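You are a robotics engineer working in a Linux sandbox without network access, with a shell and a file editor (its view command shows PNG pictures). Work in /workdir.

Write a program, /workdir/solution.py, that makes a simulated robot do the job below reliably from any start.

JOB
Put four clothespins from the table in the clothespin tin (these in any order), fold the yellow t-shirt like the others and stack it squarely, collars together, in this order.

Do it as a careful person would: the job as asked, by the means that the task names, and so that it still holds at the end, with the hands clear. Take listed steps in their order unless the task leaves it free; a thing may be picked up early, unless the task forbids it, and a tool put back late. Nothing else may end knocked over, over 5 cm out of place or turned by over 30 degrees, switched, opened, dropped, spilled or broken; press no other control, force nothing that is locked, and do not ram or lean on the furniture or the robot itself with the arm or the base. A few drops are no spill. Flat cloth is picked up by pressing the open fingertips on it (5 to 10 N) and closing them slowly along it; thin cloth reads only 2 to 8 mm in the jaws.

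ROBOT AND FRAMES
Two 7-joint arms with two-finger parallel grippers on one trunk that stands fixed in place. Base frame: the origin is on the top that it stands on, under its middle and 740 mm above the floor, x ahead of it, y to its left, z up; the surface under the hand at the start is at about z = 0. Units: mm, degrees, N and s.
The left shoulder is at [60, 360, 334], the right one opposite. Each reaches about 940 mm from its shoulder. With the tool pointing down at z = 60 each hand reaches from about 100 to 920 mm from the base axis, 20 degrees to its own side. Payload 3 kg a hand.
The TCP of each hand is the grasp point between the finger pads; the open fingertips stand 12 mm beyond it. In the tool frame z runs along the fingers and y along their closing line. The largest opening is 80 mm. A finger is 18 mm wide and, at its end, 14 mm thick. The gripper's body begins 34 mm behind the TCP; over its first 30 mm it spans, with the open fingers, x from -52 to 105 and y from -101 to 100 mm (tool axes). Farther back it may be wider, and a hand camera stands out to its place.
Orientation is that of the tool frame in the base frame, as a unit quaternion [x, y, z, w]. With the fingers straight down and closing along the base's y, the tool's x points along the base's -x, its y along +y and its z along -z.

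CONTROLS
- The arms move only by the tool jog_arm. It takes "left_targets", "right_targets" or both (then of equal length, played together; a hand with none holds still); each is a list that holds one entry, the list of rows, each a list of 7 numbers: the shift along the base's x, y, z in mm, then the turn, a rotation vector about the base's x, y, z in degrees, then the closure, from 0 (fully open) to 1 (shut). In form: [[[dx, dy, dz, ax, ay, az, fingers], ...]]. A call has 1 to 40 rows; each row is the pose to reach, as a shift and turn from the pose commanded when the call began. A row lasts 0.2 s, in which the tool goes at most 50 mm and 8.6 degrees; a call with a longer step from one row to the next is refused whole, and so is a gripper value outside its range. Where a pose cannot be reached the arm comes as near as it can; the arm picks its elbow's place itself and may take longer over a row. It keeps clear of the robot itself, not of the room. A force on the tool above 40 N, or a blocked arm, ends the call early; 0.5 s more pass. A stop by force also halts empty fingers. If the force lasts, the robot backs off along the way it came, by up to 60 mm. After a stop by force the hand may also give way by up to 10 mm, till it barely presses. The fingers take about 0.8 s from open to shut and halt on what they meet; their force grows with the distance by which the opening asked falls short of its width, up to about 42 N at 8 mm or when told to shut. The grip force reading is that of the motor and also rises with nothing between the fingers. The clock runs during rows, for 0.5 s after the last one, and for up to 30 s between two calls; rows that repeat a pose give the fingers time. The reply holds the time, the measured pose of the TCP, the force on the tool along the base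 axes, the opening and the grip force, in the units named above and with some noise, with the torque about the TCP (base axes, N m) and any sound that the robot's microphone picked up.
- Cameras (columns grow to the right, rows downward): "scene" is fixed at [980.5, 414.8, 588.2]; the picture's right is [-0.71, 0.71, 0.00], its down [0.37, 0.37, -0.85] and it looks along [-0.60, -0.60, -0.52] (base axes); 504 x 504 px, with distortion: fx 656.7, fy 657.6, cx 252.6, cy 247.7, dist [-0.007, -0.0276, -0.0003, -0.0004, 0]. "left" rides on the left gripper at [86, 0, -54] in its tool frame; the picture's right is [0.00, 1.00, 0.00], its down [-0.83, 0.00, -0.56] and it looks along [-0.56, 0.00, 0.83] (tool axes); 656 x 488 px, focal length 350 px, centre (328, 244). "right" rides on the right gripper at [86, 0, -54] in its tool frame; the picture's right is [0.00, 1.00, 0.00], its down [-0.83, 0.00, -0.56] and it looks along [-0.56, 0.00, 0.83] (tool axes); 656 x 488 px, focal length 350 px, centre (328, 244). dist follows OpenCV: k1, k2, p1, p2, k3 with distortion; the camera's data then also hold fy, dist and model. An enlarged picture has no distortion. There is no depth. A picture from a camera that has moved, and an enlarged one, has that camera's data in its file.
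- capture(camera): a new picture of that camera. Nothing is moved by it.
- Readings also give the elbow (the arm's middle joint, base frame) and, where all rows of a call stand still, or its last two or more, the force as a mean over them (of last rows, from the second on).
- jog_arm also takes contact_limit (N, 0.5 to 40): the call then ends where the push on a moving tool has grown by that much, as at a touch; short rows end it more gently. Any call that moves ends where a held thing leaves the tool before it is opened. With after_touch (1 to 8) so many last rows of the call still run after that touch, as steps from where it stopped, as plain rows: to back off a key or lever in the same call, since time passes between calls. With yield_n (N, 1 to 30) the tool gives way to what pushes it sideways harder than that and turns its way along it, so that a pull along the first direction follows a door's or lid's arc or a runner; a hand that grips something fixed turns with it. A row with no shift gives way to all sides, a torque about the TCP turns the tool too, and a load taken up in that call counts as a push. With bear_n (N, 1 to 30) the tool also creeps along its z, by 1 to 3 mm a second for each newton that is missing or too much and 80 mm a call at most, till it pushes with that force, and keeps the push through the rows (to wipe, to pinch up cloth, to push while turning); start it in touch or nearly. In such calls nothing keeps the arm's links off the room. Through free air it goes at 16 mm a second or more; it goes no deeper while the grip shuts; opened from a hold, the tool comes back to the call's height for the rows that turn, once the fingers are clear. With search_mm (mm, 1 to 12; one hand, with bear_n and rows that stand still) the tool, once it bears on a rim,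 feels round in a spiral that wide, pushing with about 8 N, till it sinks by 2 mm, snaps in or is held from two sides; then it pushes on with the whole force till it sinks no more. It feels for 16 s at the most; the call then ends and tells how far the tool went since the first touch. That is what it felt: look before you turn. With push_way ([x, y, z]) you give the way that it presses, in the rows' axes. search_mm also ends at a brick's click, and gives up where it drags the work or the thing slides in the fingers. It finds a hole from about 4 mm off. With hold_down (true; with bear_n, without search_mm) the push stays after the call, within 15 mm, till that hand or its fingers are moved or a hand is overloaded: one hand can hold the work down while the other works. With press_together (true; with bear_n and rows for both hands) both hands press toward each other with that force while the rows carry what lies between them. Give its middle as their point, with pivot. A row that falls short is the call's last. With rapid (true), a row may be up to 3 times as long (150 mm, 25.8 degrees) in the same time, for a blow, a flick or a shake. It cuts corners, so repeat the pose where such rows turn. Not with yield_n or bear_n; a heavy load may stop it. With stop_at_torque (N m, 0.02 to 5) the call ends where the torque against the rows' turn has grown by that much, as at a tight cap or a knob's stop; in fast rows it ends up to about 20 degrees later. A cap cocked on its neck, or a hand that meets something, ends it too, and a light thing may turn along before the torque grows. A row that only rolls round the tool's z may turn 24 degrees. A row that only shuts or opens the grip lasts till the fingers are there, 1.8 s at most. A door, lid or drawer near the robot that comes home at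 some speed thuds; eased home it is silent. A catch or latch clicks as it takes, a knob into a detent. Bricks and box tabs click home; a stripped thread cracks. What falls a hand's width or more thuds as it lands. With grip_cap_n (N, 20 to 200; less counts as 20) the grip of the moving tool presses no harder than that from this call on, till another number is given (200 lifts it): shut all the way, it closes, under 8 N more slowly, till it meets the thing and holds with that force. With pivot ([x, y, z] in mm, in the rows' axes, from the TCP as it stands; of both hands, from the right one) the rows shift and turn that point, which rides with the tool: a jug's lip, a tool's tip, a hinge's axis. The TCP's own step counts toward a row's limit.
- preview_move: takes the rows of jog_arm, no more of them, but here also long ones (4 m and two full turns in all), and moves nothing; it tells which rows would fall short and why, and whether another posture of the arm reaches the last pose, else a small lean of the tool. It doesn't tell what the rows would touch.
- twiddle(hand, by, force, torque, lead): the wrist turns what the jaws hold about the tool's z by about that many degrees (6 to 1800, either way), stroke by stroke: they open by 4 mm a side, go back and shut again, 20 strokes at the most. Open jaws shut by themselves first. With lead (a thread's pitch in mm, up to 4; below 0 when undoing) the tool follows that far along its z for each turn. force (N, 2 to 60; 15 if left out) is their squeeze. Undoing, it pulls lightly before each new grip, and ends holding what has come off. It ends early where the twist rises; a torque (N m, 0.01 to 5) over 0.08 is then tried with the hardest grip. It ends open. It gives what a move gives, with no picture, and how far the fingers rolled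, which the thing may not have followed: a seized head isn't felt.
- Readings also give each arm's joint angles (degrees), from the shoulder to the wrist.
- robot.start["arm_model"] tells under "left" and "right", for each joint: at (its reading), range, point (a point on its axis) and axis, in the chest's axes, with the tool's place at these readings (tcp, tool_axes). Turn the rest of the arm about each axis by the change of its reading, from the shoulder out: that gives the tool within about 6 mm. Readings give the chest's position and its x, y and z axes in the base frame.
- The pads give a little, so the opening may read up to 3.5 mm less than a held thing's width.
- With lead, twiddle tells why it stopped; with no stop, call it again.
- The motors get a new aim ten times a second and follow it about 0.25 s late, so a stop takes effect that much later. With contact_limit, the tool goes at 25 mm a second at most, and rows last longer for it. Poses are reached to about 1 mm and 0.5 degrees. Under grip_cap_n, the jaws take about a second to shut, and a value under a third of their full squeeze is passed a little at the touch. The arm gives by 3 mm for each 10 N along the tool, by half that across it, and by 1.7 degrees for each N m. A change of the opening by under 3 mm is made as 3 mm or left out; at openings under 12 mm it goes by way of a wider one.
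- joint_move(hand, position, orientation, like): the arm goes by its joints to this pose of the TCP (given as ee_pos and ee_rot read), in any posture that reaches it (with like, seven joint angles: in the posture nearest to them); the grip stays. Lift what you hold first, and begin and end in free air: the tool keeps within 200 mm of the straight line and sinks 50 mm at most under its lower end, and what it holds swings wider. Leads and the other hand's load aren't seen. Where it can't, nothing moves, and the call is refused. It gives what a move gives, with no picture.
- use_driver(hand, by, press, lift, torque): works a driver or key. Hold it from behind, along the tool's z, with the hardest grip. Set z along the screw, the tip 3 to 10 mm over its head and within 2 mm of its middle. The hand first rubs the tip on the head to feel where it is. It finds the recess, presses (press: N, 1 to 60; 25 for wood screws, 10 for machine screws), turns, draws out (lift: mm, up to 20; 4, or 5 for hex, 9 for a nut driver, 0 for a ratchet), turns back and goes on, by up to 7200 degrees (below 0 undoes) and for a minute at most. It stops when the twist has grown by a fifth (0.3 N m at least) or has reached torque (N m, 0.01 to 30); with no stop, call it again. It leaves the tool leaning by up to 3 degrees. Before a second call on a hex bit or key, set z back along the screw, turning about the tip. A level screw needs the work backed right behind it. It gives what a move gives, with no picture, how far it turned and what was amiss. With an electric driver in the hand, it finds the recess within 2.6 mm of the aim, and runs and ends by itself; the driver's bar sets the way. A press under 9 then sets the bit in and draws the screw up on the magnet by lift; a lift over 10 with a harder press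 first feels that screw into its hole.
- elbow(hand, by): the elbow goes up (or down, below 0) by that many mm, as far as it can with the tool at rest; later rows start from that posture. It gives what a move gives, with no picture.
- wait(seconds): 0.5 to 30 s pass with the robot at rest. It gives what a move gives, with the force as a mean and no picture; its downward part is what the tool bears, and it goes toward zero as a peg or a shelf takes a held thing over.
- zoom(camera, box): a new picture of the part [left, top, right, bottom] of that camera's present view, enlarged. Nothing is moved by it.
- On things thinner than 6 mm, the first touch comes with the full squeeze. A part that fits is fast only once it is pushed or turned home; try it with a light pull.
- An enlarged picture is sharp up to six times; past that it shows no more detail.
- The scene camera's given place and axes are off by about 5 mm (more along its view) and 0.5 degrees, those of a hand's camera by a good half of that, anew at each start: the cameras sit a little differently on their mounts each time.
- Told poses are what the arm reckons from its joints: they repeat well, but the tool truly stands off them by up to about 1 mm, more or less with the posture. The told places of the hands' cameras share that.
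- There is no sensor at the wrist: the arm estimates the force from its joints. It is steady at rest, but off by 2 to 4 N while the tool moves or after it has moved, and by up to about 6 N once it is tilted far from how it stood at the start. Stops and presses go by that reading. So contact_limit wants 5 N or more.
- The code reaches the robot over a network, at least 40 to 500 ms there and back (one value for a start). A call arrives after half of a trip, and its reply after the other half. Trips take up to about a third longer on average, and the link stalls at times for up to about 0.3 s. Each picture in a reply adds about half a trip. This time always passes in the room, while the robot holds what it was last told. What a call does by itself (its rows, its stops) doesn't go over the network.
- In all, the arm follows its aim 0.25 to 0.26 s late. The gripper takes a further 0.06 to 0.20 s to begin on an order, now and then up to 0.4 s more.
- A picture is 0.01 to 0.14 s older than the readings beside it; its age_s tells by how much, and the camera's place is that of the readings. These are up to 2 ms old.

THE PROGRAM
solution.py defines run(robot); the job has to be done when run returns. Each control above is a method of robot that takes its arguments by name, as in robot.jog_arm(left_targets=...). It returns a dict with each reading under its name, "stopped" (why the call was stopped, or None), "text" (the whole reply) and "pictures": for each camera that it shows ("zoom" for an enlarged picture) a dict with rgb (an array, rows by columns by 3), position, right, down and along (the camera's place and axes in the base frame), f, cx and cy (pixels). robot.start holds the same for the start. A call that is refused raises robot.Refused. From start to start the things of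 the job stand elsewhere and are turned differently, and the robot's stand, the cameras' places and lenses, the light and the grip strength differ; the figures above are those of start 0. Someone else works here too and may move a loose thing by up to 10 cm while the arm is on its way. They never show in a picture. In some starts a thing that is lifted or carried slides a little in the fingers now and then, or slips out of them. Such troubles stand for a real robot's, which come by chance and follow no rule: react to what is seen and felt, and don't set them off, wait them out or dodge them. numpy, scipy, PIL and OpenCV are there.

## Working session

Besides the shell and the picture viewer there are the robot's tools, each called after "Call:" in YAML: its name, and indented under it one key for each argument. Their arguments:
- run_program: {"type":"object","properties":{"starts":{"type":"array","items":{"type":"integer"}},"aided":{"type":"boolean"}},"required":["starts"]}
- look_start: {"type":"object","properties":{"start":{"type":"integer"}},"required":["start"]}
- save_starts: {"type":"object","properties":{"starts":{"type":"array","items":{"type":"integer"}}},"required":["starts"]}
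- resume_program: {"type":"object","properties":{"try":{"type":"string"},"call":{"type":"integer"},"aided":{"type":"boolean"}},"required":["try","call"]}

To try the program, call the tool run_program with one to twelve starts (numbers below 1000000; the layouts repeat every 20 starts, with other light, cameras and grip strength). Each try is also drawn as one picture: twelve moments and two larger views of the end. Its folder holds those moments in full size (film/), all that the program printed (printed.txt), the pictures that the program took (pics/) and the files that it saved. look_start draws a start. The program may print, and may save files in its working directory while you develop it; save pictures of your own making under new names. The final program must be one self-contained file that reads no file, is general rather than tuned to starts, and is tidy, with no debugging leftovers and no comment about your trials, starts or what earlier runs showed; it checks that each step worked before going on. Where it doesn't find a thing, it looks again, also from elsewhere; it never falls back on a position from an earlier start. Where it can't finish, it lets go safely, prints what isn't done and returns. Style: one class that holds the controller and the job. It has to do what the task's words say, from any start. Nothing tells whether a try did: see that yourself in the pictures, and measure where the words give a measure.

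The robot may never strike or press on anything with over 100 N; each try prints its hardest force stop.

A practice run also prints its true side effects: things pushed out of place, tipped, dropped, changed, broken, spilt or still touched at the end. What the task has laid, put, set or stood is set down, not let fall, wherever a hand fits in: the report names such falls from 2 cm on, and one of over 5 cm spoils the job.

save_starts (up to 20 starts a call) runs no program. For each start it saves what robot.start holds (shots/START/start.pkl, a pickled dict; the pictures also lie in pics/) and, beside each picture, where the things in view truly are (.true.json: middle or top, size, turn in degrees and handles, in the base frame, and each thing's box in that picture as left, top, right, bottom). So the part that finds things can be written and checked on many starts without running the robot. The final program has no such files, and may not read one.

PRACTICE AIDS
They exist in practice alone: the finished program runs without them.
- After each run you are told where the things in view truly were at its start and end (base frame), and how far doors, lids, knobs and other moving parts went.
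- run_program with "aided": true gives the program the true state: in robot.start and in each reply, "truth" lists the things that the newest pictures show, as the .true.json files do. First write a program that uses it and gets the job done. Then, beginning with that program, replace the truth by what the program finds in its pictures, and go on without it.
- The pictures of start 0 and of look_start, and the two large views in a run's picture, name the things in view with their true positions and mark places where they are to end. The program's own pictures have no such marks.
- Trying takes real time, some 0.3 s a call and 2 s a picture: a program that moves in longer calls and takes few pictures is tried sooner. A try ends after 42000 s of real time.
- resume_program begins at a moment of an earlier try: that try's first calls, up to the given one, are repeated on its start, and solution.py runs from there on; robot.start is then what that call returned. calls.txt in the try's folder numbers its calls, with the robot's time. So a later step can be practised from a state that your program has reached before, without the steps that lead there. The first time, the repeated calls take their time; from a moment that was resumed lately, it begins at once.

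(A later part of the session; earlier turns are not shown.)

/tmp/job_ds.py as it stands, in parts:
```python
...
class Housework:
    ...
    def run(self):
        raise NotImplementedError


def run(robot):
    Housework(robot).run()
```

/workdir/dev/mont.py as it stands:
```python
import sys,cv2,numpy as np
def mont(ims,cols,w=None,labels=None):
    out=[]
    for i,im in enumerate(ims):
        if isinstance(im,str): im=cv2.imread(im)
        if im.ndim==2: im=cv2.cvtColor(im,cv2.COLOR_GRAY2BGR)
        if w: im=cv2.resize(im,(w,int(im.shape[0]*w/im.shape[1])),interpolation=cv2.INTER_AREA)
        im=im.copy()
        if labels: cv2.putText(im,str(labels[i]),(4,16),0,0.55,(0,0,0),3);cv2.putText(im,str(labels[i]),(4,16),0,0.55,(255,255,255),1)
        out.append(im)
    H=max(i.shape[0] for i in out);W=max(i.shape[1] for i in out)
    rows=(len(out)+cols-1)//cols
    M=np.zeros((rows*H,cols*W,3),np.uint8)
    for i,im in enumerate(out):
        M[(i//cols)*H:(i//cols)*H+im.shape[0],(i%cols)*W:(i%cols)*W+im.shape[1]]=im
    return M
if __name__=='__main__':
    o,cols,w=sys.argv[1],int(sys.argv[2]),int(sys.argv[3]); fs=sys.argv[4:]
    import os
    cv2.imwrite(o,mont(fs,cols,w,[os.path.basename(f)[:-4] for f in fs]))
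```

```bash
cd /workdir; sed -n 520,840p dev/job.py
```

```text
        near = self.pile[0] if self.pile else np.array([530, 520])
        for shift, height in (((0, 0), 480), ((-30, -90), 580), ((-30, 90), 580)):
            self.move({'left': self.camera_at((*(np.clip(near, (470, 40), (570, 600)) + shift), height), 24)})
            picture = self.look('left')
            if stacked:
                cloth = self.find_shirt(picture, PILE_HEIGHT + 12)[0]
                pile = self.rectangle(cloth, self.pile[1])[0]
            else:
                pile = self.find_pile(picture)
            if pile:
                self.pile = pile
                return picture
        raise RuntimeError('the pile is not in view')

    def push_pile(self, middle, heading):
        """Push the bottom shirt's side with the open left fingers, steering it to a place and heading."""
        start, facing = self.pile
        turn = 90 * np.sign(self.local(middle, self.pile)[1])
        length = np.linalg.norm(middle - start)
        curve = CubicHermiteSpline([0, 1], [start, middle],
                                   [length * self.way(end + turn) for end in (facing, heading)])

        def behind(share, gap=0, height=19):
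            push = self.heading(curve(share, 1))
            at = curve(share) - (PILE[1] / 2 + 12 + gap) * self.way(push)
            return {'left': dict(at=(*at, height), yaw=self.nearest(push + 180, 0, 360),
                                 pitch=30, opening=80)}

        self.move(behind(0, 40, 170), behind(0, 40, 80))
        self.move(behind(0, 40), *map(behind, np.linspace(0, 1, int(length / 20) + 2)), step=30)
        self.move(behind(1, 30), behind(1, 30, 170))
        self.pile = middle, heading

    def move_pile(self, middle, heading, stacked):
        """Push the pile sideways, and look, until it stands near enough to a place and heading."""
        for _ in range(4):
            along, across = self.local(self.pile[0], (middle, heading))
            if abs(along) < 30 and abs(across) < 20 and abs(self.pile[1] - heading) < 15:
                return
            if abs(across) < 3 * abs(along):
                self.push_pile(self.world(self.pile, 0, np.copysign(200, self.pile[0][1] - 300)), self.pile[1])
            else:
                self.push_pile(middle, heading)
            self.look_at_pile(stacked)
        raise RuntimeError('the pile could not be moved')

    # ------------------------------------------------------------------ handling cloth

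    def overview(self, height=5):
        """Clear the hands away and find the shirt from above."""
        self.withdraw(*SIDE)
        self.move({'left': self.camera_at((480, 70, 590), 24)})
        return self.find_shirt(self.look('left'), height)

    def tip(self, cloth, heading, inset=20):
        """A spot just inside the cloth's farthest point along a heading."""
        reach = cloth @ self.way(heading)
        ends = cloth[reach > reach.max() - 3]
        end = ends[np.linalg.norm(ends - ends.mean(0), axis=1).argmin()]
        inward = self.heading(cloth[np.linalg.norm(cloth - end, axis=1) < 45].mean(0) - end)
        return end + inset * self.way(inward)

    def check_hold(self, *hands):
        if min(map(self.width, hands)) < 0.3:
            raise RuntimeError('the cloth is not in the fingers')

    def pinch(self, spots, height=0, opening=36):
        """Pinch up cloth at {hand: (place, yaw, pitch)}; tells whether every hand holds some."""
        def over(height, apart=0, least=0):
            return {hand: dict(at=(max(at[0], least), at[1] + apart * SIDE[hand], height), yaw=yaw,
                               pitch=pitch, opening=opening) for hand, (at, yaw, pitch) in spots.items()}

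        legs = [over(height + 85), over(height + TIP + 8)]
        if len(spots) == 2 and min(self.place(hand)[2] for hand in SIDE) > 200:
            legs.insert(0, over(200, max(0, 280 + spots['right'][0][1] - spots['left'][0][1]), 440))
        self.move(*legs)
        gaps = [opening, *np.linspace(opening, 12, 5)[1:], 0]
        rows = [[0.2 * (i % 2), 0, 0, 0, 0, 0, 1 - gap / 80] for i, gap in enumerate(gaps)]
        self.jog({hand: rows for hand in spots}, bear_n=7)
        for hand in spots:
            self.aim[hand].update(at=self.place(hand), opening=0)
        if min(map(self.width, spots)) > 0.3:
            return True
        self.release(*spots)
        return False

    def release(self, *hands):
        """Open the fingers and lift them off the cloth."""
        self.move({hand: dict(opening=40) for hand in hands},
                  {hand: self.above(hand, self.aim[hand]['at'][2] + 85) for hand in hands})

    def pinch_pair(self, left, right, height=0, opening=36):
        """Pinch a spot with each hand, the fingers closing across the line between them.

        A hand leans to make room for the other arm over it, or to reach far.
        """
        heading = self.nearest(self.heading(left - right), 90, 360)
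        spots = {}
        for hand, at, other in (('left', left, right), ('right', right, left)):
            reach = np.linalg.norm(at - SHOULDER[:2] * (1, SIDE[hand]))
            pitch = -12 if other[0] - at[0] > 150 else np.clip((reach - 765) / 3, 0, 12)
            spots[hand] = at, heading - 90 - 90 * SIDE[hand], pitch
        return self.pinch(spots, height, opening)

    def take(self, one, other, slant=None):
        """Pinch two spots, the left hand the one that lies farther along a slant.

        With no slant given, where one spot lies behind the other the arm from across takes it.
        """
        slant = slant or (-0.3 * np.sign(one[1] + other[1]), 1)
        left, right = (one, other) if (one - other) @ slant > 0 else (other, one)
        if not self.pinch_pair(left, right):
            raise RuntimeError('the fingers missed the cloth')

    def held_line(self):
        """The middle between the hands, their distance, and the heading from right to left."""
        left, right = self.place('left')[:2], self.place('right')[:2]
        return ((left + right) / 2, np.linalg.norm(left - right),
                self.nearest(self.heading(left - right), 90, 360))

    def pair(self, span, x, y, height, heading=90):
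        """An aim for both hands with their cameras outward."""
        return {hand: dict(at=(*((x, y) + side * span / 2 * self.way(heading)), height),
                           yaw=heading - 90 - 90 * side, pitch=None) for hand, side in SIDE.items()}

    def hang(self, height, longest):
        """Lift what both hands hold until it hangs across the robot's front, and pull it taut."""
        middle, span, heading = self.held_line()
        poses = np.linspace((*middle, 60, heading), (450, 0, height, 90), 4)[1:]
        self.move({hand: self.above(hand, 60) for hand in SIDE},
                  *(self.pair(span, *pose) for pose in poses))
        if longest > span + 10:
            taut = not self.move(self.pair(longest, 450, 0, height), contact_limit=5)
            span = self.held_line()[1] - 15 if taut else longest
        self.check_hold(*SIDE)
        return span

    def lay(self, span, *path):
        """Take what both hands hold through poses (x, y, height, heading) and let it go."""
        self.move(*(self.pair(span, *pose) for pose in path))
        self.release(*SIDE)

    # ------------------------------------------------------------------ spreading the shirt

    def lay_strip(self, hand, other):
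        """Hang the shirt from one hand and lay it out across the table, the other hand looking."""
        side = SIDE[hand]
        self.move({hand: self.above(hand, 200, pitch=None), other: self.aside(other, 90)},
                  {hand: dict(at=(560, -side * 235, 530), yaw=-side * 90),
                   other: dict(at=(470, -side * 520, 270))},
                  {hand: dict(at=(560, side * 20, 275))},
                  {hand: dict(at=(560, side * 280, 26)),
                   other: dict(at=(560, -side * 220, 400), yaw=side * 90, pitch=0)})
        self.check_hold(hand)
        return self.find_shirt(self.look(other))[0]

    def hold_longest(self, cloth):
        """Take the lowest point in turns, until the hands hold the shirt's far-apart ends."""
        hand, other = 'left', 'right'
        if len(cloth) * 4 < 45e3:
            self.move({hand: dict(at=(*cloth.mean(0), 170), yaw=0, pitch=0, opening=50)},
                      {hand: self.above(hand, 75)}, {hand: dict(opening=0)})
        if not 0.5 < self.width(hand) < 35 or self.aim[hand]['opening']:
            self.move({hand: self.above(hand, max(self.place(hand)[2], 170), opening=40)})
            self.pinch({hand: (self.tip(cloth, 90), -90, 0)})
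        for turn in range(4):
            self.check_hold(hand)
            cloth = self.lay_strip(hand, other)
            for inset in (20, 32):
                outward = 90 * SIDE[other]
                if self.pinch({other: (self.tip(cloth, outward, inset), -outward, 0)}):
                    break
            else:
                break
            if turn and self.held_line()[1] > 450 - 20 * turn:
                return
            self.release(hand)
            hand, other = other, hand
        raise RuntimeError('the ends of the shirt were not found')

    def open_up(self, cloth):
        """Lay the shirt out by its longest diagonal, then by one end and a third corner."""
        self.hold_longest(cloth)
        span = self.hang(330, self.held_line()[1] + 30)
        self.lay(span, (230, 0, 360), (310, 0, 280), (620, 0, 70), (680, 0, 22))
        cloth = self.overview()[0]
        third = self.tip(cloth, 180)
        end = max(self.tip(cloth, 70), self.tip(cloth, -70), key=lambda end: abs(end[1] - third[1]))
        self.take(third, end)
        span = self.hang(370, min(490, self.held_line()[1] + 50))
        self.lay(span, (200, 0, 400), (260, 0, 320), (560, 0, 70), (620, 0, 22))

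    def lay_by_hem(self, cloth, frame, face_up):
        """Take the hem's corners and draw the shirt onto the table, face down and hem near.

        Where that would leave it face up, it is set down sideways and the hands change corners.
        """
        hem = cloth[self.local(cloth, frame)[:, 0] < 130]
        self.take(*(self.tip(hem, frame[1] + 135 * side, 22) for side in (1, -1)))
        _, span, heading = self.held_line()
        span = self.hang(430, 330 if span < 275 else 0)
        if (self.way(frame[1]) @ self.way(heading - 90) > 0) == face_up:
            self.lay(span, (470, -20, 430, 135), (480, -110, 380, 170), (480, -120, 200, 170),
                     (480, 50, 22, 170))
            cloth = self.overview()[0]
            self.take(*(self.tip(cloth, heading, 22) for heading in (25, 135)), slant=(1, 0))
            span = self.hang(430, 330 if self.held_line()[1] < 275 else 0)
        self.lay(span, (770, 0, 460), (765, 0, 350), (400, 0, 70), (285, 0, 22))

    def lay_by_shoulders(self, frame, short):
        """Take the shoulders and lay the shirt down again, so that its hem can fall open."""
        self.take(*(self.world(frame, SHIRT[4, 0] - short - 16, 128 * side) for side in (1, -1)))
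        span = self.hang(400, 0)
        self.lay(span, (215, 0, 400), (275, 0, 320), (590, 0, 70), (650, 0, 22))

    def spread(self):
        """Work on the shirt until it lies flat and face down; gives its places and its frame."""
        tries = 0
        for _ in range(12):
            try:
                cloth, face_up = self.overview()
                frame, rating = self.find_hem(cloth)
                short, sides, top = self.flaws(cloth, frame)
                squared = rating > 0.85 and not face_up and abs(frame[1]) < 20 and top < 14
                if squared and short < 22 + 8 * tries and sides < 14 + 3 * tries:
                    return cloth, frame
                tries = tries + 1 if rating > 0.58 and tries < 4 else 0
                if not tries:
                    self.open_up(cloth)
                elif squared:
                    self.lay_by_shoulders(frame, short)
                else:
                    self.lay_by_hem(cloth, frame, face_up)
            except (RuntimeError, self.robot.Refused) as trouble:
                print('Spreading the shirt:', trouble)
                self.let_go()
        raise RuntimeError('the shirt could not be spread out')

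    # ------------------------------------------------------------------ folding and stacking

    def carry_over(self, goals, rise):
        """Take held cloth along an arc to {hand: place} and let it go there."""
        starts = {hand: self.place(hand) for hand in goals}
        self.move(*({hand: dict(at=starts[hand] + (goal - starts[hand]) * (1 - np.cos(t)) / 2
                                + (0, 0, rise * np.sin(t))) for hand, goal in goals.items()}
                    for t in np.linspace(0, np.pi, 9)[1:]), step=36)
        self.check_hold(*goals)
        self.release(*goals)

    def fold_side(self, cloth, frame, hand, crease):
        """Fold the sleeve and hem corner on a hand's side over a line this far from the middle."""
        side, other = SIDE[hand], 'right' if hand == 'left' else 'left'
        flat = self.local(cloth, frame) * (1, side)
        for inset in (0, 8):
            grips = {hand: self.tip(flat[abs(flat[:, 0] - 310) < 60], 85, 20 + inset),
                     other: np.array([30, self.edge(flat[:, ::-1], 30) - 11 - inset])}
            if self.pinch({each: (self.world(frame, along, side * across), frame[1] - 90 * SIDE[each], 0)
                           for each, (along, across) in grips.items()}):
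                self.carry_over({each: np.r_[self.world(frame, along, side * (2 * crease - across)), 26]
                                 for each, (along, across) in grips.items()}, 55)
                return self.overview(8)[0]
        raise RuntimeError('the fingers missed the side of the shirt')

    def take_end(self, cloth, heading, insets, height, opening):
        """Pinch the corners of the end from which the cloth runs along a heading."""
        frame = np.zeros(2), heading
        flat = self.local(cloth, frame)
        middle = np.median(flat[flat[:, 0] < flat[:, 0].min() + 100, 1])
        for inset in insets:
            spots = [self.world(frame, inset - self.edge(flat * (-1, 1), middle + 70 * side),
                                middle + 76 * side) for side in (1, -1)]
            if self.pinch_pair(*sorted(spots, key=lambda spot: -spot[1]), height, opening):
                return inset
        raise RuntimeError('the fingers missed the end of the shirt')

    def fold_down(self, cloth, frame):
        """Take the shoulders and bring the collar over to the hem, so that the front lies on top."""
        length = np.ptp(self.local(cloth, frame)[:, 0])
        self.take_end(cloth, frame[1] + 180, (10, 22), 10, 44)
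        crease = length - PILE[0]
        grip = self.local(self.held_line()[0], frame)[0]
        self.carry_over({hand: np.r_[self.place(hand)[:2] - 2 * (grip - crease) * self.way(frame[1]), 36]
                         for hand in SIDE}, 150)
        return self.overview(15)[0]

    def fold(self, cloth, frame):
        """Fold the sides in and the shirt in half; gives the packet's middle and its collar's heading."""
        for hand, side in SIDE.items():
            cloth = self.fold_side(cloth, frame, hand, PILE[1] / 2)
            if abs((self.local(cloth, frame)[:, 1] * side).max() - PILE[1] / 2) > 30:
                raise RuntimeError('a side of the shirt did not fold in')
        return self.packet(self.fold_down(cloth, frame), frame[1] + 180)

    def packet(self, cloth, heading):
        """The folded shirt's middle and heading, if it is square and of the pile's size."""
        frame, size = self.rectangle(cloth, heading)
        if abs(size - PILE).max() > 25 or len(cloth) * 4 < 0.85 * size.prod():
            raise RuntimeError('the shirt is not folded to the size of the others')
        return frame

    def slide_on_pile(self, cloth):
        """Take the packet by its fold and draw it up onto the pile, which stands just behind it."""
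        inset = self.take_end(cloth, self.pile[1], (8, 22), 16, 56)
        middle, span, facing = self.held_line()
        poses = [(*middle, 55, facing)]
        poses += [(*self.world(self.pile, inset - PILE[0] / 2 + ahead, 0), PILE_HEIGHT + above,
                   self.pile[1] - 90) for ahead, above in ((230, 55), (60, 50), (0, 28))]
        self.move(*(self.pair(span, *pose) for pose in poses), step=25)
        self.check_hold(*SIDE)
        self.release(*SIDE)

    def run(self):
        raise NotImplementedError


def run(robot):
    Housework(robot).run()
```

```bash
cd /workdir; cat dev/tail.py dev/exp3.py dev/exp5.py dev/exp6.py dev/runfake.py dev/fake.py; ls runs
```

```text
# ======================= development tail =======================
import time, sys
np.set_printoptions(precision=0, suppress=True, linewidth=220)


class Logged:
    def __init__(s, r, quiet=False):
        s.r = r; s.start = r.start; s.Refused = r.Refused; s.n = 0; s.truth = s.old = None; s.quiet = quiet; s.t0 = time.time()

    def __getattr__(s, name):
        def call(**kw):
            t = time.time(); out = getattr(s.r, name)(**kw); s.n += 1
            f = sys._getframe(1); who = []
            while f and len(who) < 2:
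                if f.f_code.co_name not in ('jog', 'move', 'look', 'call', 'lower'): who.append(f.f_code.co_name)
                f = f.f_back
            line = f"#{s.n} {who[0]} {name} real{time.time()-t:.0f} "
            for o in out.get('truth', []):
                if o['name'] == 'yellow t-shirt':
                    s.truth = o
                    if name == 'capture': line += f"own {np.array(o['own_corners']).astype(int).tolist()} neck {o['neck']} open {o['lies_open']} " + str({k: v for k, v in o.items() if k not in ('own_corners', 'neck', 'lies_open', 'name', 'box')}) if o != s.old else ''
                    s.old = o
            if 'clock' in out:
                hs = [h for h in SIDE if h + '_targets' in kw or kw.get('hand') == h]
                line += f"t={out['clock']} " + (f"{len(kw[hs[0]+'_targets'][0])}r " if name == 'jog_arm' else '') + str({k: v for k, v in kw.items() if 'targets' not in k} or '')
                for h in hs: line += f" {h[0].upper()}{np.array(out[h+'_ee_pos'])} w{out[h+'_grip_width']} F{np.array(out[h+'_wrist_force'])} j{np.array(out[h+'_joint angles'])}"
                line += ' ' + str(out['stopped'] or '') + ' ' + ' | '.join(l for l in out['text'].split('\n') if l and not l.startswith(('left_', 'right_', 'clock', 'chest', 'left joints', 'right joints')))[:140]
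            if not s.quiet: print(line, flush=True)
            return out
        return call


class Exp(Housework):
    def run(self, pins=True):
        global PILE_PARK
        PILE_PARK = 385
        try:
            self.fill_tin(); home = self.tin; print('home', home)
            self.slide_tin(TIN_PARK, 0); print('parked', self.tin)
            self.withdraw(*SIDE)
            self.now = self.robot.joint_move(hand='right', position=self.now['right_ee_pos'], orientation=self.now['right_ee_rot'], like=list(REST_JOINTS))
            self.look_at_pile(); first = self.pile; goal = self.pile_park(); print('pile', first, 'goal', goal)
            self.push_pile(*goal); self.look_at_pile(); print('pile', self.pile)
            self.push_pile(*first); self.look_at_pile(); print('pile', self.pile)
            self.withdraw('left')
            self.slide_tin(*home); print('back', self.tin)
            self.withdraw(*SIDE)
        except Exception:
            import traceback; traceback.print_exc(file=sys.stdout)


def run(robot):
    Exp(Logged(robot)).run()


class Exp(Housework):
    def find_hem(self, cloth):
        fr, sc = super().find_hem(cloth); print('HEM', self.robot.n, fr, round(float(sc), 2), np.round(self.flaws(cloth, fr))); return fr, sc

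    def run(self, pins=True):
        import pickle, os
        r = self.robot.r; self.tin = (TIN_PARK, 0)
        r.c.x[:] = pickle.load(open(f'/tmp/open/{r.seed}.pkl', 'rb'))['x']
        self.open_up = lambda cloth: sys.exit('would open up')
        cloth, frame = self.spread()
        os.makedirs('/tmp/flat', exist_ok=True); pickle.dump(r.c.x, open(f'/tmp/flat/{r.seed}.pkl', 'wb'))


class Exp(Housework):
    def packet(self, cloth, heading):
        fr, size = self.rectangle(cloth, heading); print('PACKET', fr, size, round(len(cloth) * 4 / size.prod(), 2))
        r = self.robot.r; X = r.c.x; L = self.local(X[:, :2], (r.pile[0], r.pile[1])); print(' true', L.min(0), L.max(0), 'top', X[:, 2].max().round(), 'neck', self.local(X[r.c.near(0, 408), :2], (r.pile[0], r.pile[1])))
        return fr

    def run(self, pins=True):
        import pickle, os
        r = self.robot.r; self.tin = (TIN_PARK, 0)
        if os.path.exists(f'/tmp/flat/{r.seed}.pkl'): r.c.x[:] = pickle.load(open(f'/tmp/flat/{r.seed}.pkl', 'rb'))
        else:
            U = r.c.UV; r.c.x[:, :2] = self.local(U[:, 1::-1], (0, r.rs.uniform(-5, 5))) + (262, 0); r.c.x[:, 2] = 4.5 - U[:, 2] * 1.6; r.awake = 0.5
        cloth = self.overview()[0]; frame = self.find_hem(cloth)[0]
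        packet = self.fold(cloth, frame)
        self.withdraw(*SIDE); self.look_at_pile(); home = self.pile
        self.move_pile(self.world(packet, -PILE[0] - 35, 0), packet[1], False); print('pile', home, self.pile)
        self.slide_on_pile(self.overview(15)[0])
        self.packet(self.overview(60)[0], self.pile[1])
        self.look_at_pile(True)
        self.move_pile(*home, True); print('pile', self.pile)
import sys,io,contextlib,traceback,pickle;sys.path.insert(0,'/workdir/dev')
import cv2; cv2.setNumThreads(1)
from fake import *
from mont import mont
from multiprocessing import Pool
src=''.join(open(f'/workdir/dev/{f}.py').read() for f in ('job','tail',sys.argv[1]))
open('/tmp/fakesol.py','w').write(src); G={}; exec(compile(src,'/tmp/fakesol.py','exec'),G)
pins=len(sys.argv)>3
def job(seed):
    r=Fake(seed,pins=pins); o=io.StringIO()
    with contextlib.redirect_stdout(o):
        try: G['Exp'](G['Logged'](r)).run(pins)
        except BaseException: traceback.print_exc(file=o)
    open(f'/tmp/fake{seed}.txt','w').write(o.getvalue()); pickle.dump((r.pics,r.c.x),open(f'/tmp/fake{seed}.pkl','wb'))
    print(f'--- {seed} t={r.t:.0f} cost {r.cost/60:.0f}min\n'+'\n'.join(l for l in o.getvalue().split('\n') if not l.startswith('#')),*[f'{n} {m}' for n,_,m in r.notes],sep='\n',flush=True)
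    return [(f'{seed}:{n}',p[:360,:,::-1]) for n,p in r.pics]
with Pool(2) as p: R=sum(p.map(job,eval(sys.argv[2]),1),[])
cv2.imwrite('/tmp/a.png',mont([p for n,p in R],6,320,[n for n,p in R]))
import numpy as np,cv2,pickle,json,os
from scipy.spatial.transform import Rotation as Rot
from cloth import *
from arm import arm,gap
from act import Act
H2=('left','right'); CAM=np.array([86.,0,-54]); AX=np.array([[0,1,0],[-.827,0,-.562],[-.562,0,.827]])
def way(a): return np.array([np.cos(np.radians(a)),np.sin(np.radians(a))])
def boxmesh(c,a,sz,z0,z1,col,off=(0,0)):
    u,v=way(a),way(a+90); P=np.array([[*(c+u*(off[0]+i*sz[0]/2)+v*(off[1]+j*sz[1]/2)),z] for z in (z0,z1) for i,j in ((-1,-1),(1,-1),(1,1),(-1,1))])
    T=[[4,5,6],[4,6,7]]+[t for k in range(4) for t in ([k,(k+1)%4,k+4],[(k+1)%4,(k+1)%4+4,k+4])]
    return P,np.c_[np.array(col)*np.r_[[.8]*4,[1]*4][:,None],np.zeros(8)],np.array(T)
class Fake:
    class Refused(Exception): pass
    def __init__(s,seed,pins=True,heap=True,verbose=False,**par):
        s.rs=rs=np.random.RandomState(seed); s.seed=seed; s.verbose=verbose
        s.a=Act(**{**dict(c=rs.uniform(10,14),mut=rs.uniform(.45,.7),mu=rs.uniform(.35,.5)),**par}); s.c=c=s.a.c
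        th=json.load(open(f'/workdir/shots/{seed%20}/pics/000_scene.true.json'))['things']
        for cam in ('left','right'): th+=[t for t in json.load(open(f'/workdir/shots/{seed%20}/pics/000_{cam}.true.json'))['things'] if all(t.get('centre')!=u.get('centre') for u in th)]
        get=lambda n,d:([[np.array(t['centre'][:2]),t['yaw'],0] for t in th if t['name']==n and 'centre' in t] or [d])
        s.pins=get('clothespin',None) if pins else []; s.tin=get('clothespin tin',[np.array([400.,-170]),90,0])[0]; s.pile=get('folded blue t-shirt',[np.array([rs.uniform(485,575),rs.uniform(460,580)]),rs.uniform(62,120),0])[0]; s.pile[1]+=90
        if not pins: s.tin=[np.array([365.,-347]),0,0]
        if heap:
            f=f'/tmp/heaps/{seed}.pkl'
            if not os.path.exists(f):
                a=s.a; r2=np.random.RandomState(seed); a.grab('l',c.x[r2.randint(c.nv)]); a.go(l=[0,0,560],speed=450); a.rest(0.4); a.go(l=[r2.randn()*20,r2.randn()*20,110],speed=300); a.free(); a.rest(0.6)
                os.makedirs('/tmp/heaps',exist_ok=True); pickle.dump(c.x,open(f,'wb'))
            c.x[:]=pickle.load(open(f,'rb')); c.v[:]=0; c.x[:,:2]+=[495,150]-c.x[:,:2].mean(0)
        st=pickle.load(open(f'/workdir/shots/{seed%20}/start.pkl','rb'))
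        s.p={h:np.array(st[h+'_ee_pos']) for h in H2}; s.R={h:Rot.from_quat(st[h+'_ee_rot']) for h in H2}; s.w={h:80. for h in H2}; s.held={h:None for h in H2}
        s.t=0; s.awake=0; s.n=0; s.pics=[]; s.notes=[]; s.film=[]; s.cost=0
        s.start=s.reply(); s.start['pictures']={h:dict(st['pictures'][h]) for h in H2}
        for h in H2: r=s.start['pictures'][h]['rgb'].copy(); r[:,328:]=r[:,328:0:-1]; s.start['pictures'][h]['rgb']=r
    def note(s,m):
        if not s.notes or s.notes[-1][:2]!=(s.n,m.split()[0]): s.notes.append((s.n,m.split()[0],m)); s.verbose and print('   !!',s.n,m)
    def reply(s,stopped=None):
        r=dict(stopped=stopped,text='',clock=round(s.t,1),pictures={})
        for h in H2:
            r.update({h+'_ee_pos':s.p[h].tolist(),h+'_ee_rot':s.R[h].as_quat().tolist(),h+'_grip_width':s.w[h],h+'_wrist_force':[0,0,0],h+'_grip_force':0,h+'_joint angles':[0]*7,h+'_elbow':arm(h,s.p[h][None],s.R[h].as_matrix()[None])[2]['E'][0].tolist()})
        return r
    def local(s,o,p): return np.array([(p[:2]-o[0])@way(o[1]),(p[:2]-o[0])@way(o[1]+90)])
    def yaw(s,h): x=-s.R[h].as_matrix()[:,0]; return np.degrees(np.arctan2(x[1],x[0]))
    def grip(s,h,w):
        p=s.p[h]; c=s.c
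        if s.held[h] is not None:
            if w>s.w[h]+3:
                if s.held[h][0]=='cloth': c.w[s.held[h][1]]=1; s.awake=0.7
                elif s.held[h][0]=='pin': s.held[h][1][2]=4 if abs(s.local(s.tin,p)[1])<35 else 0
                s.held[h]=None; s.w[h]=w
            return
        if w<s.w[h]:
            for o in s.pins:
                if w<16 and p[2]<26 and o[2]==0 and (abs(s.local(o,p))<(45,8)).all(): s.held[h]=('pin',o,s.local(o,p)*[1,0],o[1]-s.yaw(h)); s.w[h]=15; return
            l=s.local(s.tin,p)
            if w<3 and p[2]<58 and abs(l[0])<65 and abs(abs(l[1])-41)<10: s.held[h]=('tin',s.tin,l,s.tin[1]-s.yaw(h)); s.w[h]=1; return
            if w<6<=s.w[h]:
                L=s.R[h].inv().apply(c.x[:,:3]-p); i=np.nonzero((np.hypot(L[:,0]/12,L[:,1]/16)<1)&(L[:,2]<16)&(c.w>0))[0]
                if len(i): s.held[h]=('cloth',i,L[i]); c.w[i]=0; s.w[h]=2.5; return
        s.w[h]=w
    def advance(s,goal,dur=0.2):
        c=s.c; n=int(round(dur*100)); act=[h for h in H2 if s.held[h] and s.held[h][0]=='cloth']
        if act: s.awake=max(s.awake,dur)
        if s.awake>0:
            c.boxes([((340,185),0,(780,1190),0),(s.pile[0],s.pile[1],(229,189),42),(s.tin[0],s.tin[1],(150,85),50)])
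            for h in act:
                p,R=goal.get(h,(s.p[h],s.R[h])); _,i,L=s.held[h]; c.v[i,:3]=(R.apply(L)+p-c.x[i,:3])/dur
            for k in range(n): c.step()
            s.awake-=dur; s.cost+=dur*20
            if s.awake<=0 and not act: c.v[:]=0
        else: s.cost+=dur*7
        for h,(p,R) in goal.items():
            p0,y0=s.p[h],s.yaw(h)
            s.p[h],s.R[h]=p,R; k=s.held[h]
            if h=='left' and p[2]<25 and s.w[h]>70 and (abs(s.local(s.pile,p))<(126,106)).all():
                o=s.pile; old=[o[0].copy(),o[1]]; d=-way(s.yaw(h)); o[1]+=(s.yaw(h)-y0+180)%360-180; l=s.local(o,p); j=int(abs(d@way(o[1]))<.7)
                o[0]=o[0]+d*((126,106)[j]-abs(l[j])); m=(np.linalg.norm(c.x[:,:2]-old[0],axis=1)<180)&(c.x[:,2]>30); q=c.x[m,:2]-old[0]
                c.x[m,:2]=o[0]+np.outer(q@way(old[1]),way(o[1]))+np.outer(q@way(old[1]+90),way(o[1]+90))
            if k and k[0]=='tin': ins=[(q,s.local(s.tin,q[0]),q[1]-s.tin[1]) for q in s.pins if q[2]==4]
            if k and k[0]!='cloth':
                o=k[1]; o[1]=s.yaw(h)+k[3]; o[0]=p[:2]-k[2][0]*way(o[1])-k[2][1]*way(o[1]+90)
                if k[0]=='pin': o[2]=p[2]-16
                else:
                    for q,l,a in ins: q[0]=o[0]+l[0]*way(o[1])+l[1]*way(o[1]+90); q[1]=o[1]+a
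        s.t+=dur
        if goal:
            M={h:arm(h,s.p[h][None],s.R[h].as_matrix()[None]) for h in H2}; g=gap(M['left'][0],M['right'][0])[0]
            if g<30: s.note(f'gap {g:.0f} {s.p["left"].round()} {s.p["right"].round()}')
            for h in goal:
                if M[h][1][0]<0: s.note(f'slack {h} {M[h][1][0]:.0f} {s.p[h].round()} '+str({k:round(float(v[0])) for k,v in M[h][2].items() if k!='E'}))
                X=s.R[h].apply([[x,y,-34] for x,y in [(-52,0),(105,0),(105,25),(105,-25),(60,0)]+[(x,y) for x in (-32,32) for y in (-100,-60,0,60,100)]]+[[x,y*(s.w[h]/2+12),12] for x in (-9,9) for y in (-1,1)])+s.p[h]
                for q in X:
                    if q[2]<-3 and q[0]<730: s.note(f'table {h} {q.round()}')
                    if q[2]<42 and s.w[h]<70 and (abs(s.local(s.pile,q))<(117,97)).all(): s.note(f'pile {h} {q.round()}')
                for q in (X[:-4] if s.p[h][2]>20 and (abs(s.local(s.tin,s.p[h]))<(75,50)).all() else X):
                    if q[2]<52 and (abs(s.local(s.tin,q))<(78,46)).all(): s.note(f'tin {h} {q.round()}')
    def taut(s):
        if all(s.held[h] and s.held[h][0]=='cloth' for h in H2):
            A,B=(s.c.UV[s.held[h][1],:2] for h in H2); return np.linalg.norm(A[:,None]-B,axis=-1).min()+22
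        return 1e9
    def jog_arm(s,left_targets=None,right_targets=None,contact_limit=None,bear_n=None,rapid=False,**o):
        s.n+=1; T={h:np.array(t[0]) for h,t in zip(H2,(left_targets,right_targets)) if t is not None}; k=3 if rapid else 1
        for t in T.values():
            assert t.shape[1]==7 and 1<=len(t)<=40 and len(t)==len(next(iter(T.values()))); f=np.vstack([np.zeros(7),t]); r=Rot.from_rotvec(f[:,3:6],degrees=True)
            if np.linalg.norm(np.diff(f[:,:3],axis=0),axis=1).max()>50*k or np.degrees((r[1:]*r[:-1].inv()).magnitude()).max()>8.6*k or t[:,6].min()<0 or t[:,6].max()>1: raise s.Refused('step')
        if bear_n:
            def low(h): return 12+42*(abs(s.local(s.pile,s.p[h]))<(115,95)).all()+1.0*(np.linalg.norm(s.c.x[:,:2]-s.p[h][:2],axis=1)<12).sum()/2
            s.advance({h:(np.r_[s.p[h][:2],low(h)],s.R[h]) for h in T},0.4)
        base={h:(s.p[h],s.R[h]) for h in T}; stop=None
        for i in range(len(next(iter(T.values())))):
            g={h:(base[h][0]+t[i,:3],Rot.from_rotvec(t[i,3:6],degrees=True)*base[h][1]) for h,t in T.items()}
            if contact_limit:
                p0=dict(s.p); n=int(max(np.linalg.norm(g[h][0]-p0[h]) for h in T)/5)+1
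                for j in range(1,n+1):
                    s.advance({h:(p0[h]+(g[h][0]-p0[h])*j/n,g[h][1]) for h in T})
                    if np.linalg.norm(s.p['left']-s.p['right'])>s.taut()+10 and len(T)==2: stop='touch'
                    if s.held['right'] and s.held['right'][0]=='pin' and s.p['right'][2]<min(22+14*sum(q[2]==4 for q in s.pins),50) and g['right'][0][2]<p0['right'][2]: stop='touch'
                    if stop: break
                if stop: break
            else:
                still=all(np.linalg.norm(g[h][0]-s.p[h])<1e-6 for h in T)
                if still:
                    for h,t in T.items(): s.grip(h,80*(1-t[i,6]))
                s.advance(g,0.7 if still else 0.2)
                if np.linalg.norm(s.p['left']-s.p['right'])>s.taut()+30: s.note(f'overstretch {np.linalg.norm(s.p["left"]-s.p["right"])-s.taut():.0f}')
            for h,t in T.items(): s.grip(h,80*(1-t[i,6]))
        s.advance({},0.7); return s.reply(stop)
    def elbow(s,hand,by): return s.reply()
    def joint_move(s,**k): return s.reply()
    def wait(s,seconds): s.advance({},seconds); return s.reply()
    def render(s,cam,W=656,H=488):
        c=s.c; ms=[cloth_mesh(c,cam['position'])]
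        g=np.array([[x,y,0] for x in np.linspace(-50,730,27) for y in np.linspace(-410,780,38)]); T=[[i*38+j,i*38+j+1,i*38+38+j+d] if d else [i*38+j,i*38+39+j,i*38+38+j] for i in range(26) for j in range(37) for d in (0,1)]
        ms.append((g,np.c_[np.array([190,145,108])*(1+.04*np.sin(g[:,:1]*.7)),0*g[:,0]],np.array(T)))
        ms+=[boxmesh(o[0],o[1],(106,16),o[2],o[2]+16,(240,228,190)) for o in s.pins]
        t=s.tin; red=(200,65,55); ms+=[boxmesh(t[0],t[1],(146,81),0,4,red)]+[boxmesh(t[0],t[1],(150,3),0,50,red,(0,k*41)) for k in (1,-1)]+[boxmesh(t[0],t[1],(3,85),0,50,red,(k*73.5,0)) for k in (1,-1)]
        o=s.pile; ms+=[boxmesh(o[0]-6,o[1],(215,189),0,21,(70,110,70),(-7,0)),boxmesh(o[0],o[1],(215,189),21,42,(80,120,165),(-7,0)),*[boxmesh(o[0],o[1],(14,14),21,42,(80,120,165),(107,k)) for k in (54,-54)],boxmesh(o[0],o[1],(6,80),42,43,(55,85,120),(70,0))]
        zb,out,idb=draw(cam,ms,W,H); im=out[...,:3].copy(); im[idb<0]=(120,110,95); m=(idb>=0)&(idb<len(c.T))
        d=np.where(m,1/np.maximum(zb,1e-6),0); db=cv2.GaussianBlur(d,(0,0),4)/np.maximum(cv2.GaussianBlur(m.astype(f32),(0,0),4),1e-3)
        im[m]=shirt_colour(out[m][:,:2],c.panel[idb[m]]==1)*out[m][:,2:3]*np.clip(1-(d-db)[m]*0.06,0.4,1)[:,None]
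        return np.clip(im+s.rs.randn(H,W,3)*2,0,255).astype(np.uint8)
    def truth(s):
        c=s.c; P=lambda u,v:c.x[c.near(u,v),:3].astype(float).round().tolist()
        return [dict(name='yellow t-shirt',own_corners=[P(-158,0),P(158,0),P(243,313),P(-243,313)],neck=P(0,408),lies_open=0)]
    def capture(s,camera):
        if camera=='scene': return dict(pictures={})
        s.n+=1; s.advance({},0.4); R=s.R[camera]; A=R.apply(AX)
        cam=dict(position=s.p[camera]+R.apply(CAM),right=A[0],down=A[1],along=A[2],f=350.,cx=328.,cy=244.); cam['rgb']=s.render(cam); s.pics.append((s.n,cam['rgb']))
        return dict(pictures={camera:cam},truth=s.truth(),text='',stopped=None)
    def zoom(s,camera,box): return dict(pictures={'zoom':None})
002_start1
003_start0
004_start0
004_start1
004_start3
005_start16
005_start2
006_start0
007_start24
007_start25
007_start26
007_start27
007_start28
007_start29
007_start30
007_start31
007_start32
007_start33
007_start35
007_start38
008_start0
008_start1
008_start3
008_start5
009_start41
009_start42
009_start44
009_start46
009_start47
009_start53
```

```bash
cd /workdir
cat dev/cloth.py | sed -n 1,200p; cat dev/act.py dev/arm.py
```

```text
import numpy as np,cv2
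from scipy.spatial import Delaunay
from jit import Comp
f32=np.float32;i32=np.int32
GRID='''
    for c in range(32769): cell[c]=0
    for t in range({n}):
        p=({cen})
        cen[t]=p
        q=p*0.0555+1000.0
        c=((int(X(q))&31)*32+(int(Y(q))&31))*32+(int(Z(q))&31)
        own[t]=c
        cell[c]+=1
    for c in range(32768): cell[c+1]+=cell[c]
    for t in range({n}):
        c=own[t]
        cell[c]-=1
        items[cell[c]]=t
        sc[cell[c]]=cen[t]
'''
NEAR='''
        q=(p-{r})*0.0555+1000.0
        q2=(p+{r})*0.0555+1000.0
        for gx in range(int(X(q)),int(X(q2))+1):
         for gy in range(int(Y(q)),int(Y(q2))+1):
          for gz in range(int(Z(q)),int(Z(q2))+1):
           c=((gx&31)*32+(gy&31))*32+(gz&31)
           for k in range(cell[c],cell[c+1]):
            d=sc[k]-p
            if dot(d,d)>{r}*{r}: continue
            t=items[k]
'''
detect=Comp('''def f(x:V,vel:V,nv:i,T:I,nt:i,E:I,ne:i,cell:I,own:I,items:I,cen:V,sc:V,CI:I,CW:V,CN:V,h:f,win:f,mx:i):
    m=0'''+GRID.format(n='nt',cen='(x[T[3*t]]+x[T[3*t+1]]+x[T[3*t+2]])*0.33333')+'''
    for i in range(nv):
        p=x[i]'''+NEAR.format(r='13.5')+'''
            a=T[3*t]
            b=T[3*t+1]
            e=T[3*t+2]
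            if a==i or b==i or e==i or m>=mx: continue
            e1=x[b]-x[a]
            e2=x[e]-x[a]
            r=p-x[a]
            n=cross(e1,e2)
            nn=1.0/(dot(n,n)+0.001)
            u=dot(cross(r,e2),n)*nn
            if u<-0.08: continue
            v=dot(cross(e1,r),n)*nn
            if v<-0.08 or u+v>1.08: continue
            n=n*sqrt(nn)
            s=dot(r,n)
            if s<0.0: n=-n
            if abs(s)>h+1.2+max(0.0,win*1.3*dot(vel[a]*(1.0-u-v)+vel[b]*u+vel[e]*v-vel[i],n)): continue
            CI[4*m]=i
            CI[4*m+1]=a
            CI[4*m+2]=b
            CI[4*m+3]=e
            CW[m]=vec(1.0,u+v-1.0,-u,-v)
            CN[m]=n
            m+=1'''+GRID.format(n='ne',cen='(x[E[2*t]]+x[E[2*t+1]])*0.5')+'''
    for j in range(ne):
        p=cen[j]
        i=E[2*j]
        a=E[2*j+1]
        e1=x[a]-x[i]
        l1=dot(e1,e1)'''+NEAR.format(r='12.5')+'''
            if t<=j: continue
            b=E[2*t]
            e=E[2*t+1]
            if b==i or b==a or e==i or e==a or m>=mx: continue
            e2=x[e]-x[b]
            r=x[b]-x[i]
            n=cross(e1,e2)
            nn=dot(n,n)
            if nn<l1*dot(e2,e2)*0.04+0.01: continue
            nn=1.0/nn
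            u=dot(cross(r,e2),n)*nn
            if u<0.0 or u>1.0: continue
            v=dot(cross(r,e1),n)*nn
            if v<0.0 or v>1.0: continue
            n=n*sqrt(nn)
            s=dot(r,n)
            if s>0.0: n=-n
            if abs(s)>h+1.2+max(0.0,win*1.3*dot(vel[b]*(1.0-v)+vel[e]*v-vel[i]*(1.0-u)-vel[a]*u,n)): continue
            CI[4*m]=i
            CI[4*m+1]=a
            CI[4*m+2]=b
            CI[4*m+3]=e
            CW[m]=vec(1.0-u,u,v-1.0,-v)
            CN[m]=n
            m+=1
    return m
''')
FOUR='''
            a={I}[4*k]
            b={I}[4*k+1]
            c={I}[4*k+2]
            e={I}[4*k+3]
            q={W}[k]
            d=x[a]*X(q)+x[b]*Y(q)+x[c]*Z(q)+x[e]*W(q)
'''
APPLY='''
            x[a]+=d*X(g)
            x[b]+=d*Y(g)
            x[c]+=d*Z(g)
            x[e]+=d*W(g)
'''
solve=Comp('''def f(x:V,xp:V,vel:V,nor:V,w:F,nv:i,E:I,L:F,ne:i,BI:I,BW:V,nb:i,CI:I,CW:V,CN:V,m:i,gnd:V,nbox:i,n:i,dt:f,h:f,mu:f,mut:f,drag:f,damp:f,comp:f):
    for it in range(n):
        for i in range(nv):
            xp[i]=x[i]
            v=vel[i]
            if w[i]>0.0:
                v=v*(1.0-damp*dt)-nor[i]*(dot(v,nor[i])*drag*dt)-vec(0.0,0.0,9810.0)*dt
                v=v*min(1.0,1500.0/sqrt(dot(v,v)+1.0))
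            x[i]+=v*dt
        for k in range(nb):'''+FOUR.format(I='BI',W='BW')+'''
            g=-q*vec(w[a],w[b],w[c],w[e])'''+APPLY+'''
        for k in range(ne):
            a=E[2*k]
            b=E[2*k+1]
            d=x[b]-x[a]
            pen=1.0-L[k]/sqrt(dot(d,d)+0.0001)
            d=d*(max(pen*0.9,pen*comp)/(w[a]+w[b]+0.00001))
            x[a]+=d*w[a]
            x[b]-=d*w[b]
        for k in range(m):'''+FOUR.format(I='CI',W='CW')+'''
            nn=CN[k]
            pen=h-dot(d,nn)
            if pen<=0.0: continue
            pen=min(pen,0.6)
            g=q*vec(w[a],w[b],w[c],w[e])
            den=dot(g,q)+W(g)*W(q)
            if den<0.05: continue
            t=d-(xp[a]*X(q)+xp[b]*Y(q)+xp[c]*Z(q)+xp[e]*W(q))
            t-=nn*dot(t,nn)
            d=(nn*pen-t*min(1.0,mu*pen/sqrt(dot(t,t)+0.000000001)))/den'''+APPLY+'''
        for k in range(nbox):
          q=gnd[3*k]
          g=gnd[3*k+1]
          hs=gnd[3*k+2]
          g2=vec(-Y(g),X(g),0.0)
          for i in range(nv):
            d=x[i]-q
            if Z(d)>Z(hs)+10.0 or w[i]==0.0: continue
            d=vec(dot(d,g),dot(d,g2),Z(d))
            d=d-max(min(d,hs),-hs)
            pen=dot(d,d)
            if pen>100.0: continue
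            d=g*X(d)+g2*Y(d)+vec(0.0,0.0,Z(d)+0.001)
            nn=d/sqrt(dot(d,d))
            pen=min(10.0-sqrt(pen),3.0)
            t=x[i]-xp[i]
            t-=nn*dot(t,nn)
            x[i]+=nn*pen-t*min(1.0,mut*pen/sqrt(dot(t,t)+0.000000001))
        for i in range(nv):
            vel[i]=(x[i]-xp[i])/dt
    return 0
''')
normals=Comp('''def f(x:V,nor:V,nv:i,T:I,nt:i):
    for i in range(nv): nor[i]=0.0
    for t in range(nt):
        a=T[3*t]
        b=T[3*t+1]
        c=T[3*t+2]
        n=cross(x[b]-x[a],x[c]-x[a])
        nor[a]+=n
        nor[b]+=n
        nor[c]+=n
    for i in range(nv): nor[i]=nor[i]/sqrt(dot(nor[i],nor[i])+0.001)
    return 0
''')
raster=Comp('''def f(P:V,A:V,T:I,nt:i,zb:F,out:V,idb:I,wd:i,ht:i):
    for t in range(nt):
        a=P[T[3*t]]
        b=P[T[3*t+1]]
        c=P[T[3*t+2]]
        if min(Z(a),min(Z(b),Z(c)))<=0.0: continue
        lo=max(min(a,min(b,c))+0.999,0.0)
        hi=min(max(a,max(b,c)),vec(float(wd-1),float(ht-1),0.0))
        if X(hi)<0.0 or Y(hi)<0.0: continue
        ar=Z(cross(b-a,c-a))
        if abs(ar)<0.0001: continue
        for py in range(int(Y(lo)),int(Y(hi))+1):
            for px in range(int(X(lo)),int(X(hi))+1):
                r=vec(float(px),float(py),0.0)-a
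                u=Z(cross(r,c-a))/ar
                v=Z(cross(b-a,r))/ar
                if u<0.0 or v<0.0 or u+v>1.0: continue
                w0=(1.0-u-v)*Z(a)
                u=u*Z(b)
                v=v*Z(c)
                z=w0+u+v
                k=py*wd+px
                if z>zb[k]:
                    zb[k]=z
                    idb[k]=t
                    out[k]=(A[T[3*t]]*w0+A[T[3*t+1]]*u+A[T[3*t+2]]*v)/z
    return 0
''')
from cloth import *
from mont import mont
class Act:
    def __init__(s,**k): s.c=Cloth(**k); s.H={}; s.t=0
    def hold(s,h,idx): s.H[h]=idx; s.c.w[idx]=0; s.c.v[idx]=0
    def patch(s,u,v,r=13): return np.nonzero(np.linalg.norm(s.c.UV[:,:2]-[u,v],axis=1)<r)[0]
    def grab(s,h,p,zmin=-9,r=13):
        x=s.c.x; i=np.nonzero((np.linalg.norm(x[:,:2]-p[:2],axis=1)<r)&(x[:,2]>zmin))[0]
        if len(i): s.hold(h,i)
        return len(i)
    def pos(s,h): return s.c.x[s.H[h],:3].mean(0).astype(float)
    def free(s,*hs):
        for h in hs or list(s.H): s.c.w[s.H.pop(h)]=1
    def go(s,speed=235,turn={},dur=None,**g):
        c=s.c; d=dur or max(0.1,max(np.linalg.norm(np.array(p)-s.pos(h)) for h,p in g.items())/speed); n=max(1,int(d*100))
        V={h:(np.array(g[h])-s.pos(h))/n*100 if h in g else np.zeros(3) for h in s.H}
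        for k in range(n):
            for h,i in s.H.items():
                c.v[i,:3]=V[h]+np.cross(np.radians(turn.get(h,np.zeros(3)))/n*100,c.x[i,:3]-s.pos(h))
            c.step()
        s.t+=d
    def rest(s,t): s.go(dur=t)
    def top(s,W=400): m=s.c.x[:,:3].mean(0)*[1,1,0]; return view(s.c,m+[0,0,550],m,f=350*W/400,W=W,H=W)
    def side(s,a=0): m=s.c.x[:,:3].mean(0); return view(s.c,m+[550*np.cos(a),550*np.sin(a),0],m)
import numpy as np
SIDE={'left':1,'right':-1}
def nrm(v): return v/np.maximum(np.linalg.norm(v,axis=-1,keepdims=True),1e-9)
def dot(a,b): return (a*b).sum(-1,keepdims=True)
HAND_BALLS=np.array([[0,-68,-66,40],[0,-23,-66,40],[0,23,-66,40],[0,68,-66,40],[-32,0,-58,26],[88,0,-58,26],[55,0,-85,22],[0,0,-12,26],[0,0,-120,52],[0,0,-165,56],[0,0,-215,56],[0,0,-245,50]],float)
def arm(hand,p,R):
    """p (n,3), R (n,3,3) -> balls (n,k,4), slack (n,) of reach/joint limits (>0 ok)"""
    S=np.array([60,360*SIDE[hand],333.]); z=R[:,:,2]; P7=p-207*z; up=np.array([0,0,1.])
    u=nrm((P7-S)*[1,1,0])
    for _ in range(4):
        W=P7-88*u; d=np.linalg.norm(W-S,axis=1,keepdims=True); e=(W-S)/d
        n=nrm(np.cross(up,e)); v=np.cross(e,n)
        a=(326.6**2-392.8**2+d*d)/(2*d); E=S+a*e+np.sqrt(np.maximum(326.6**2-a*a,0))*v
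        f=nrm(W-E); f=0.978*f+0.21*np.cross(n,f)
        k=np.cross(f,z); k=nrm(k*np.sign(dot(k,n))+0.1*n); u=nrm(np.cross(z,k))
    j6=np.degrees(np.arctan2(dot(np.cross(f,z),k),dot(f,z)))[:,0]
    yaw=np.degrees(np.arctan2(dot(R[:,:,0],k),dot(-R[:,:,0],u)))[:,0]
    j7=(-yaw*SIDE[hand]+209+0)%360-209
    slack=np.min([d[:,0]-215,705-d[:,0],3*(j6+25),3*(170-j6),3*(112-j7),3*(j7+200)],axis=0)
    pts=[S*[1,1,0.25]+0*p,S*[1,1,0.62]+0*p,S+0*p,(S+E)/2,E,E*.75+W*.25,(E+W)/2,E*.25+W*.75,W]
    rad=[95,80,95,75,85,70,65,75,75]
    B=np.concatenate([np.stack(pts,1),p[:,None]+np.einsum('nij,kj->nki',R,HAND_BALLS[:,:3])],1)
    return np.concatenate([B,np.broadcast_to(np.r_[rad,HAND_BALLS[:,3]][None,:,None],B.shape[:2]+(1,))],2),slack,dict(E=E,j6=j6,j7=j7,d=d[:,0])
def gap(A,B):
    D=np.linalg.norm(A[:,:,None,:3]-B[:,None,:,:3],axis=-1)-A[:,:,None,3]-B[:,None,:,3]
    return D.min((1,2))
```

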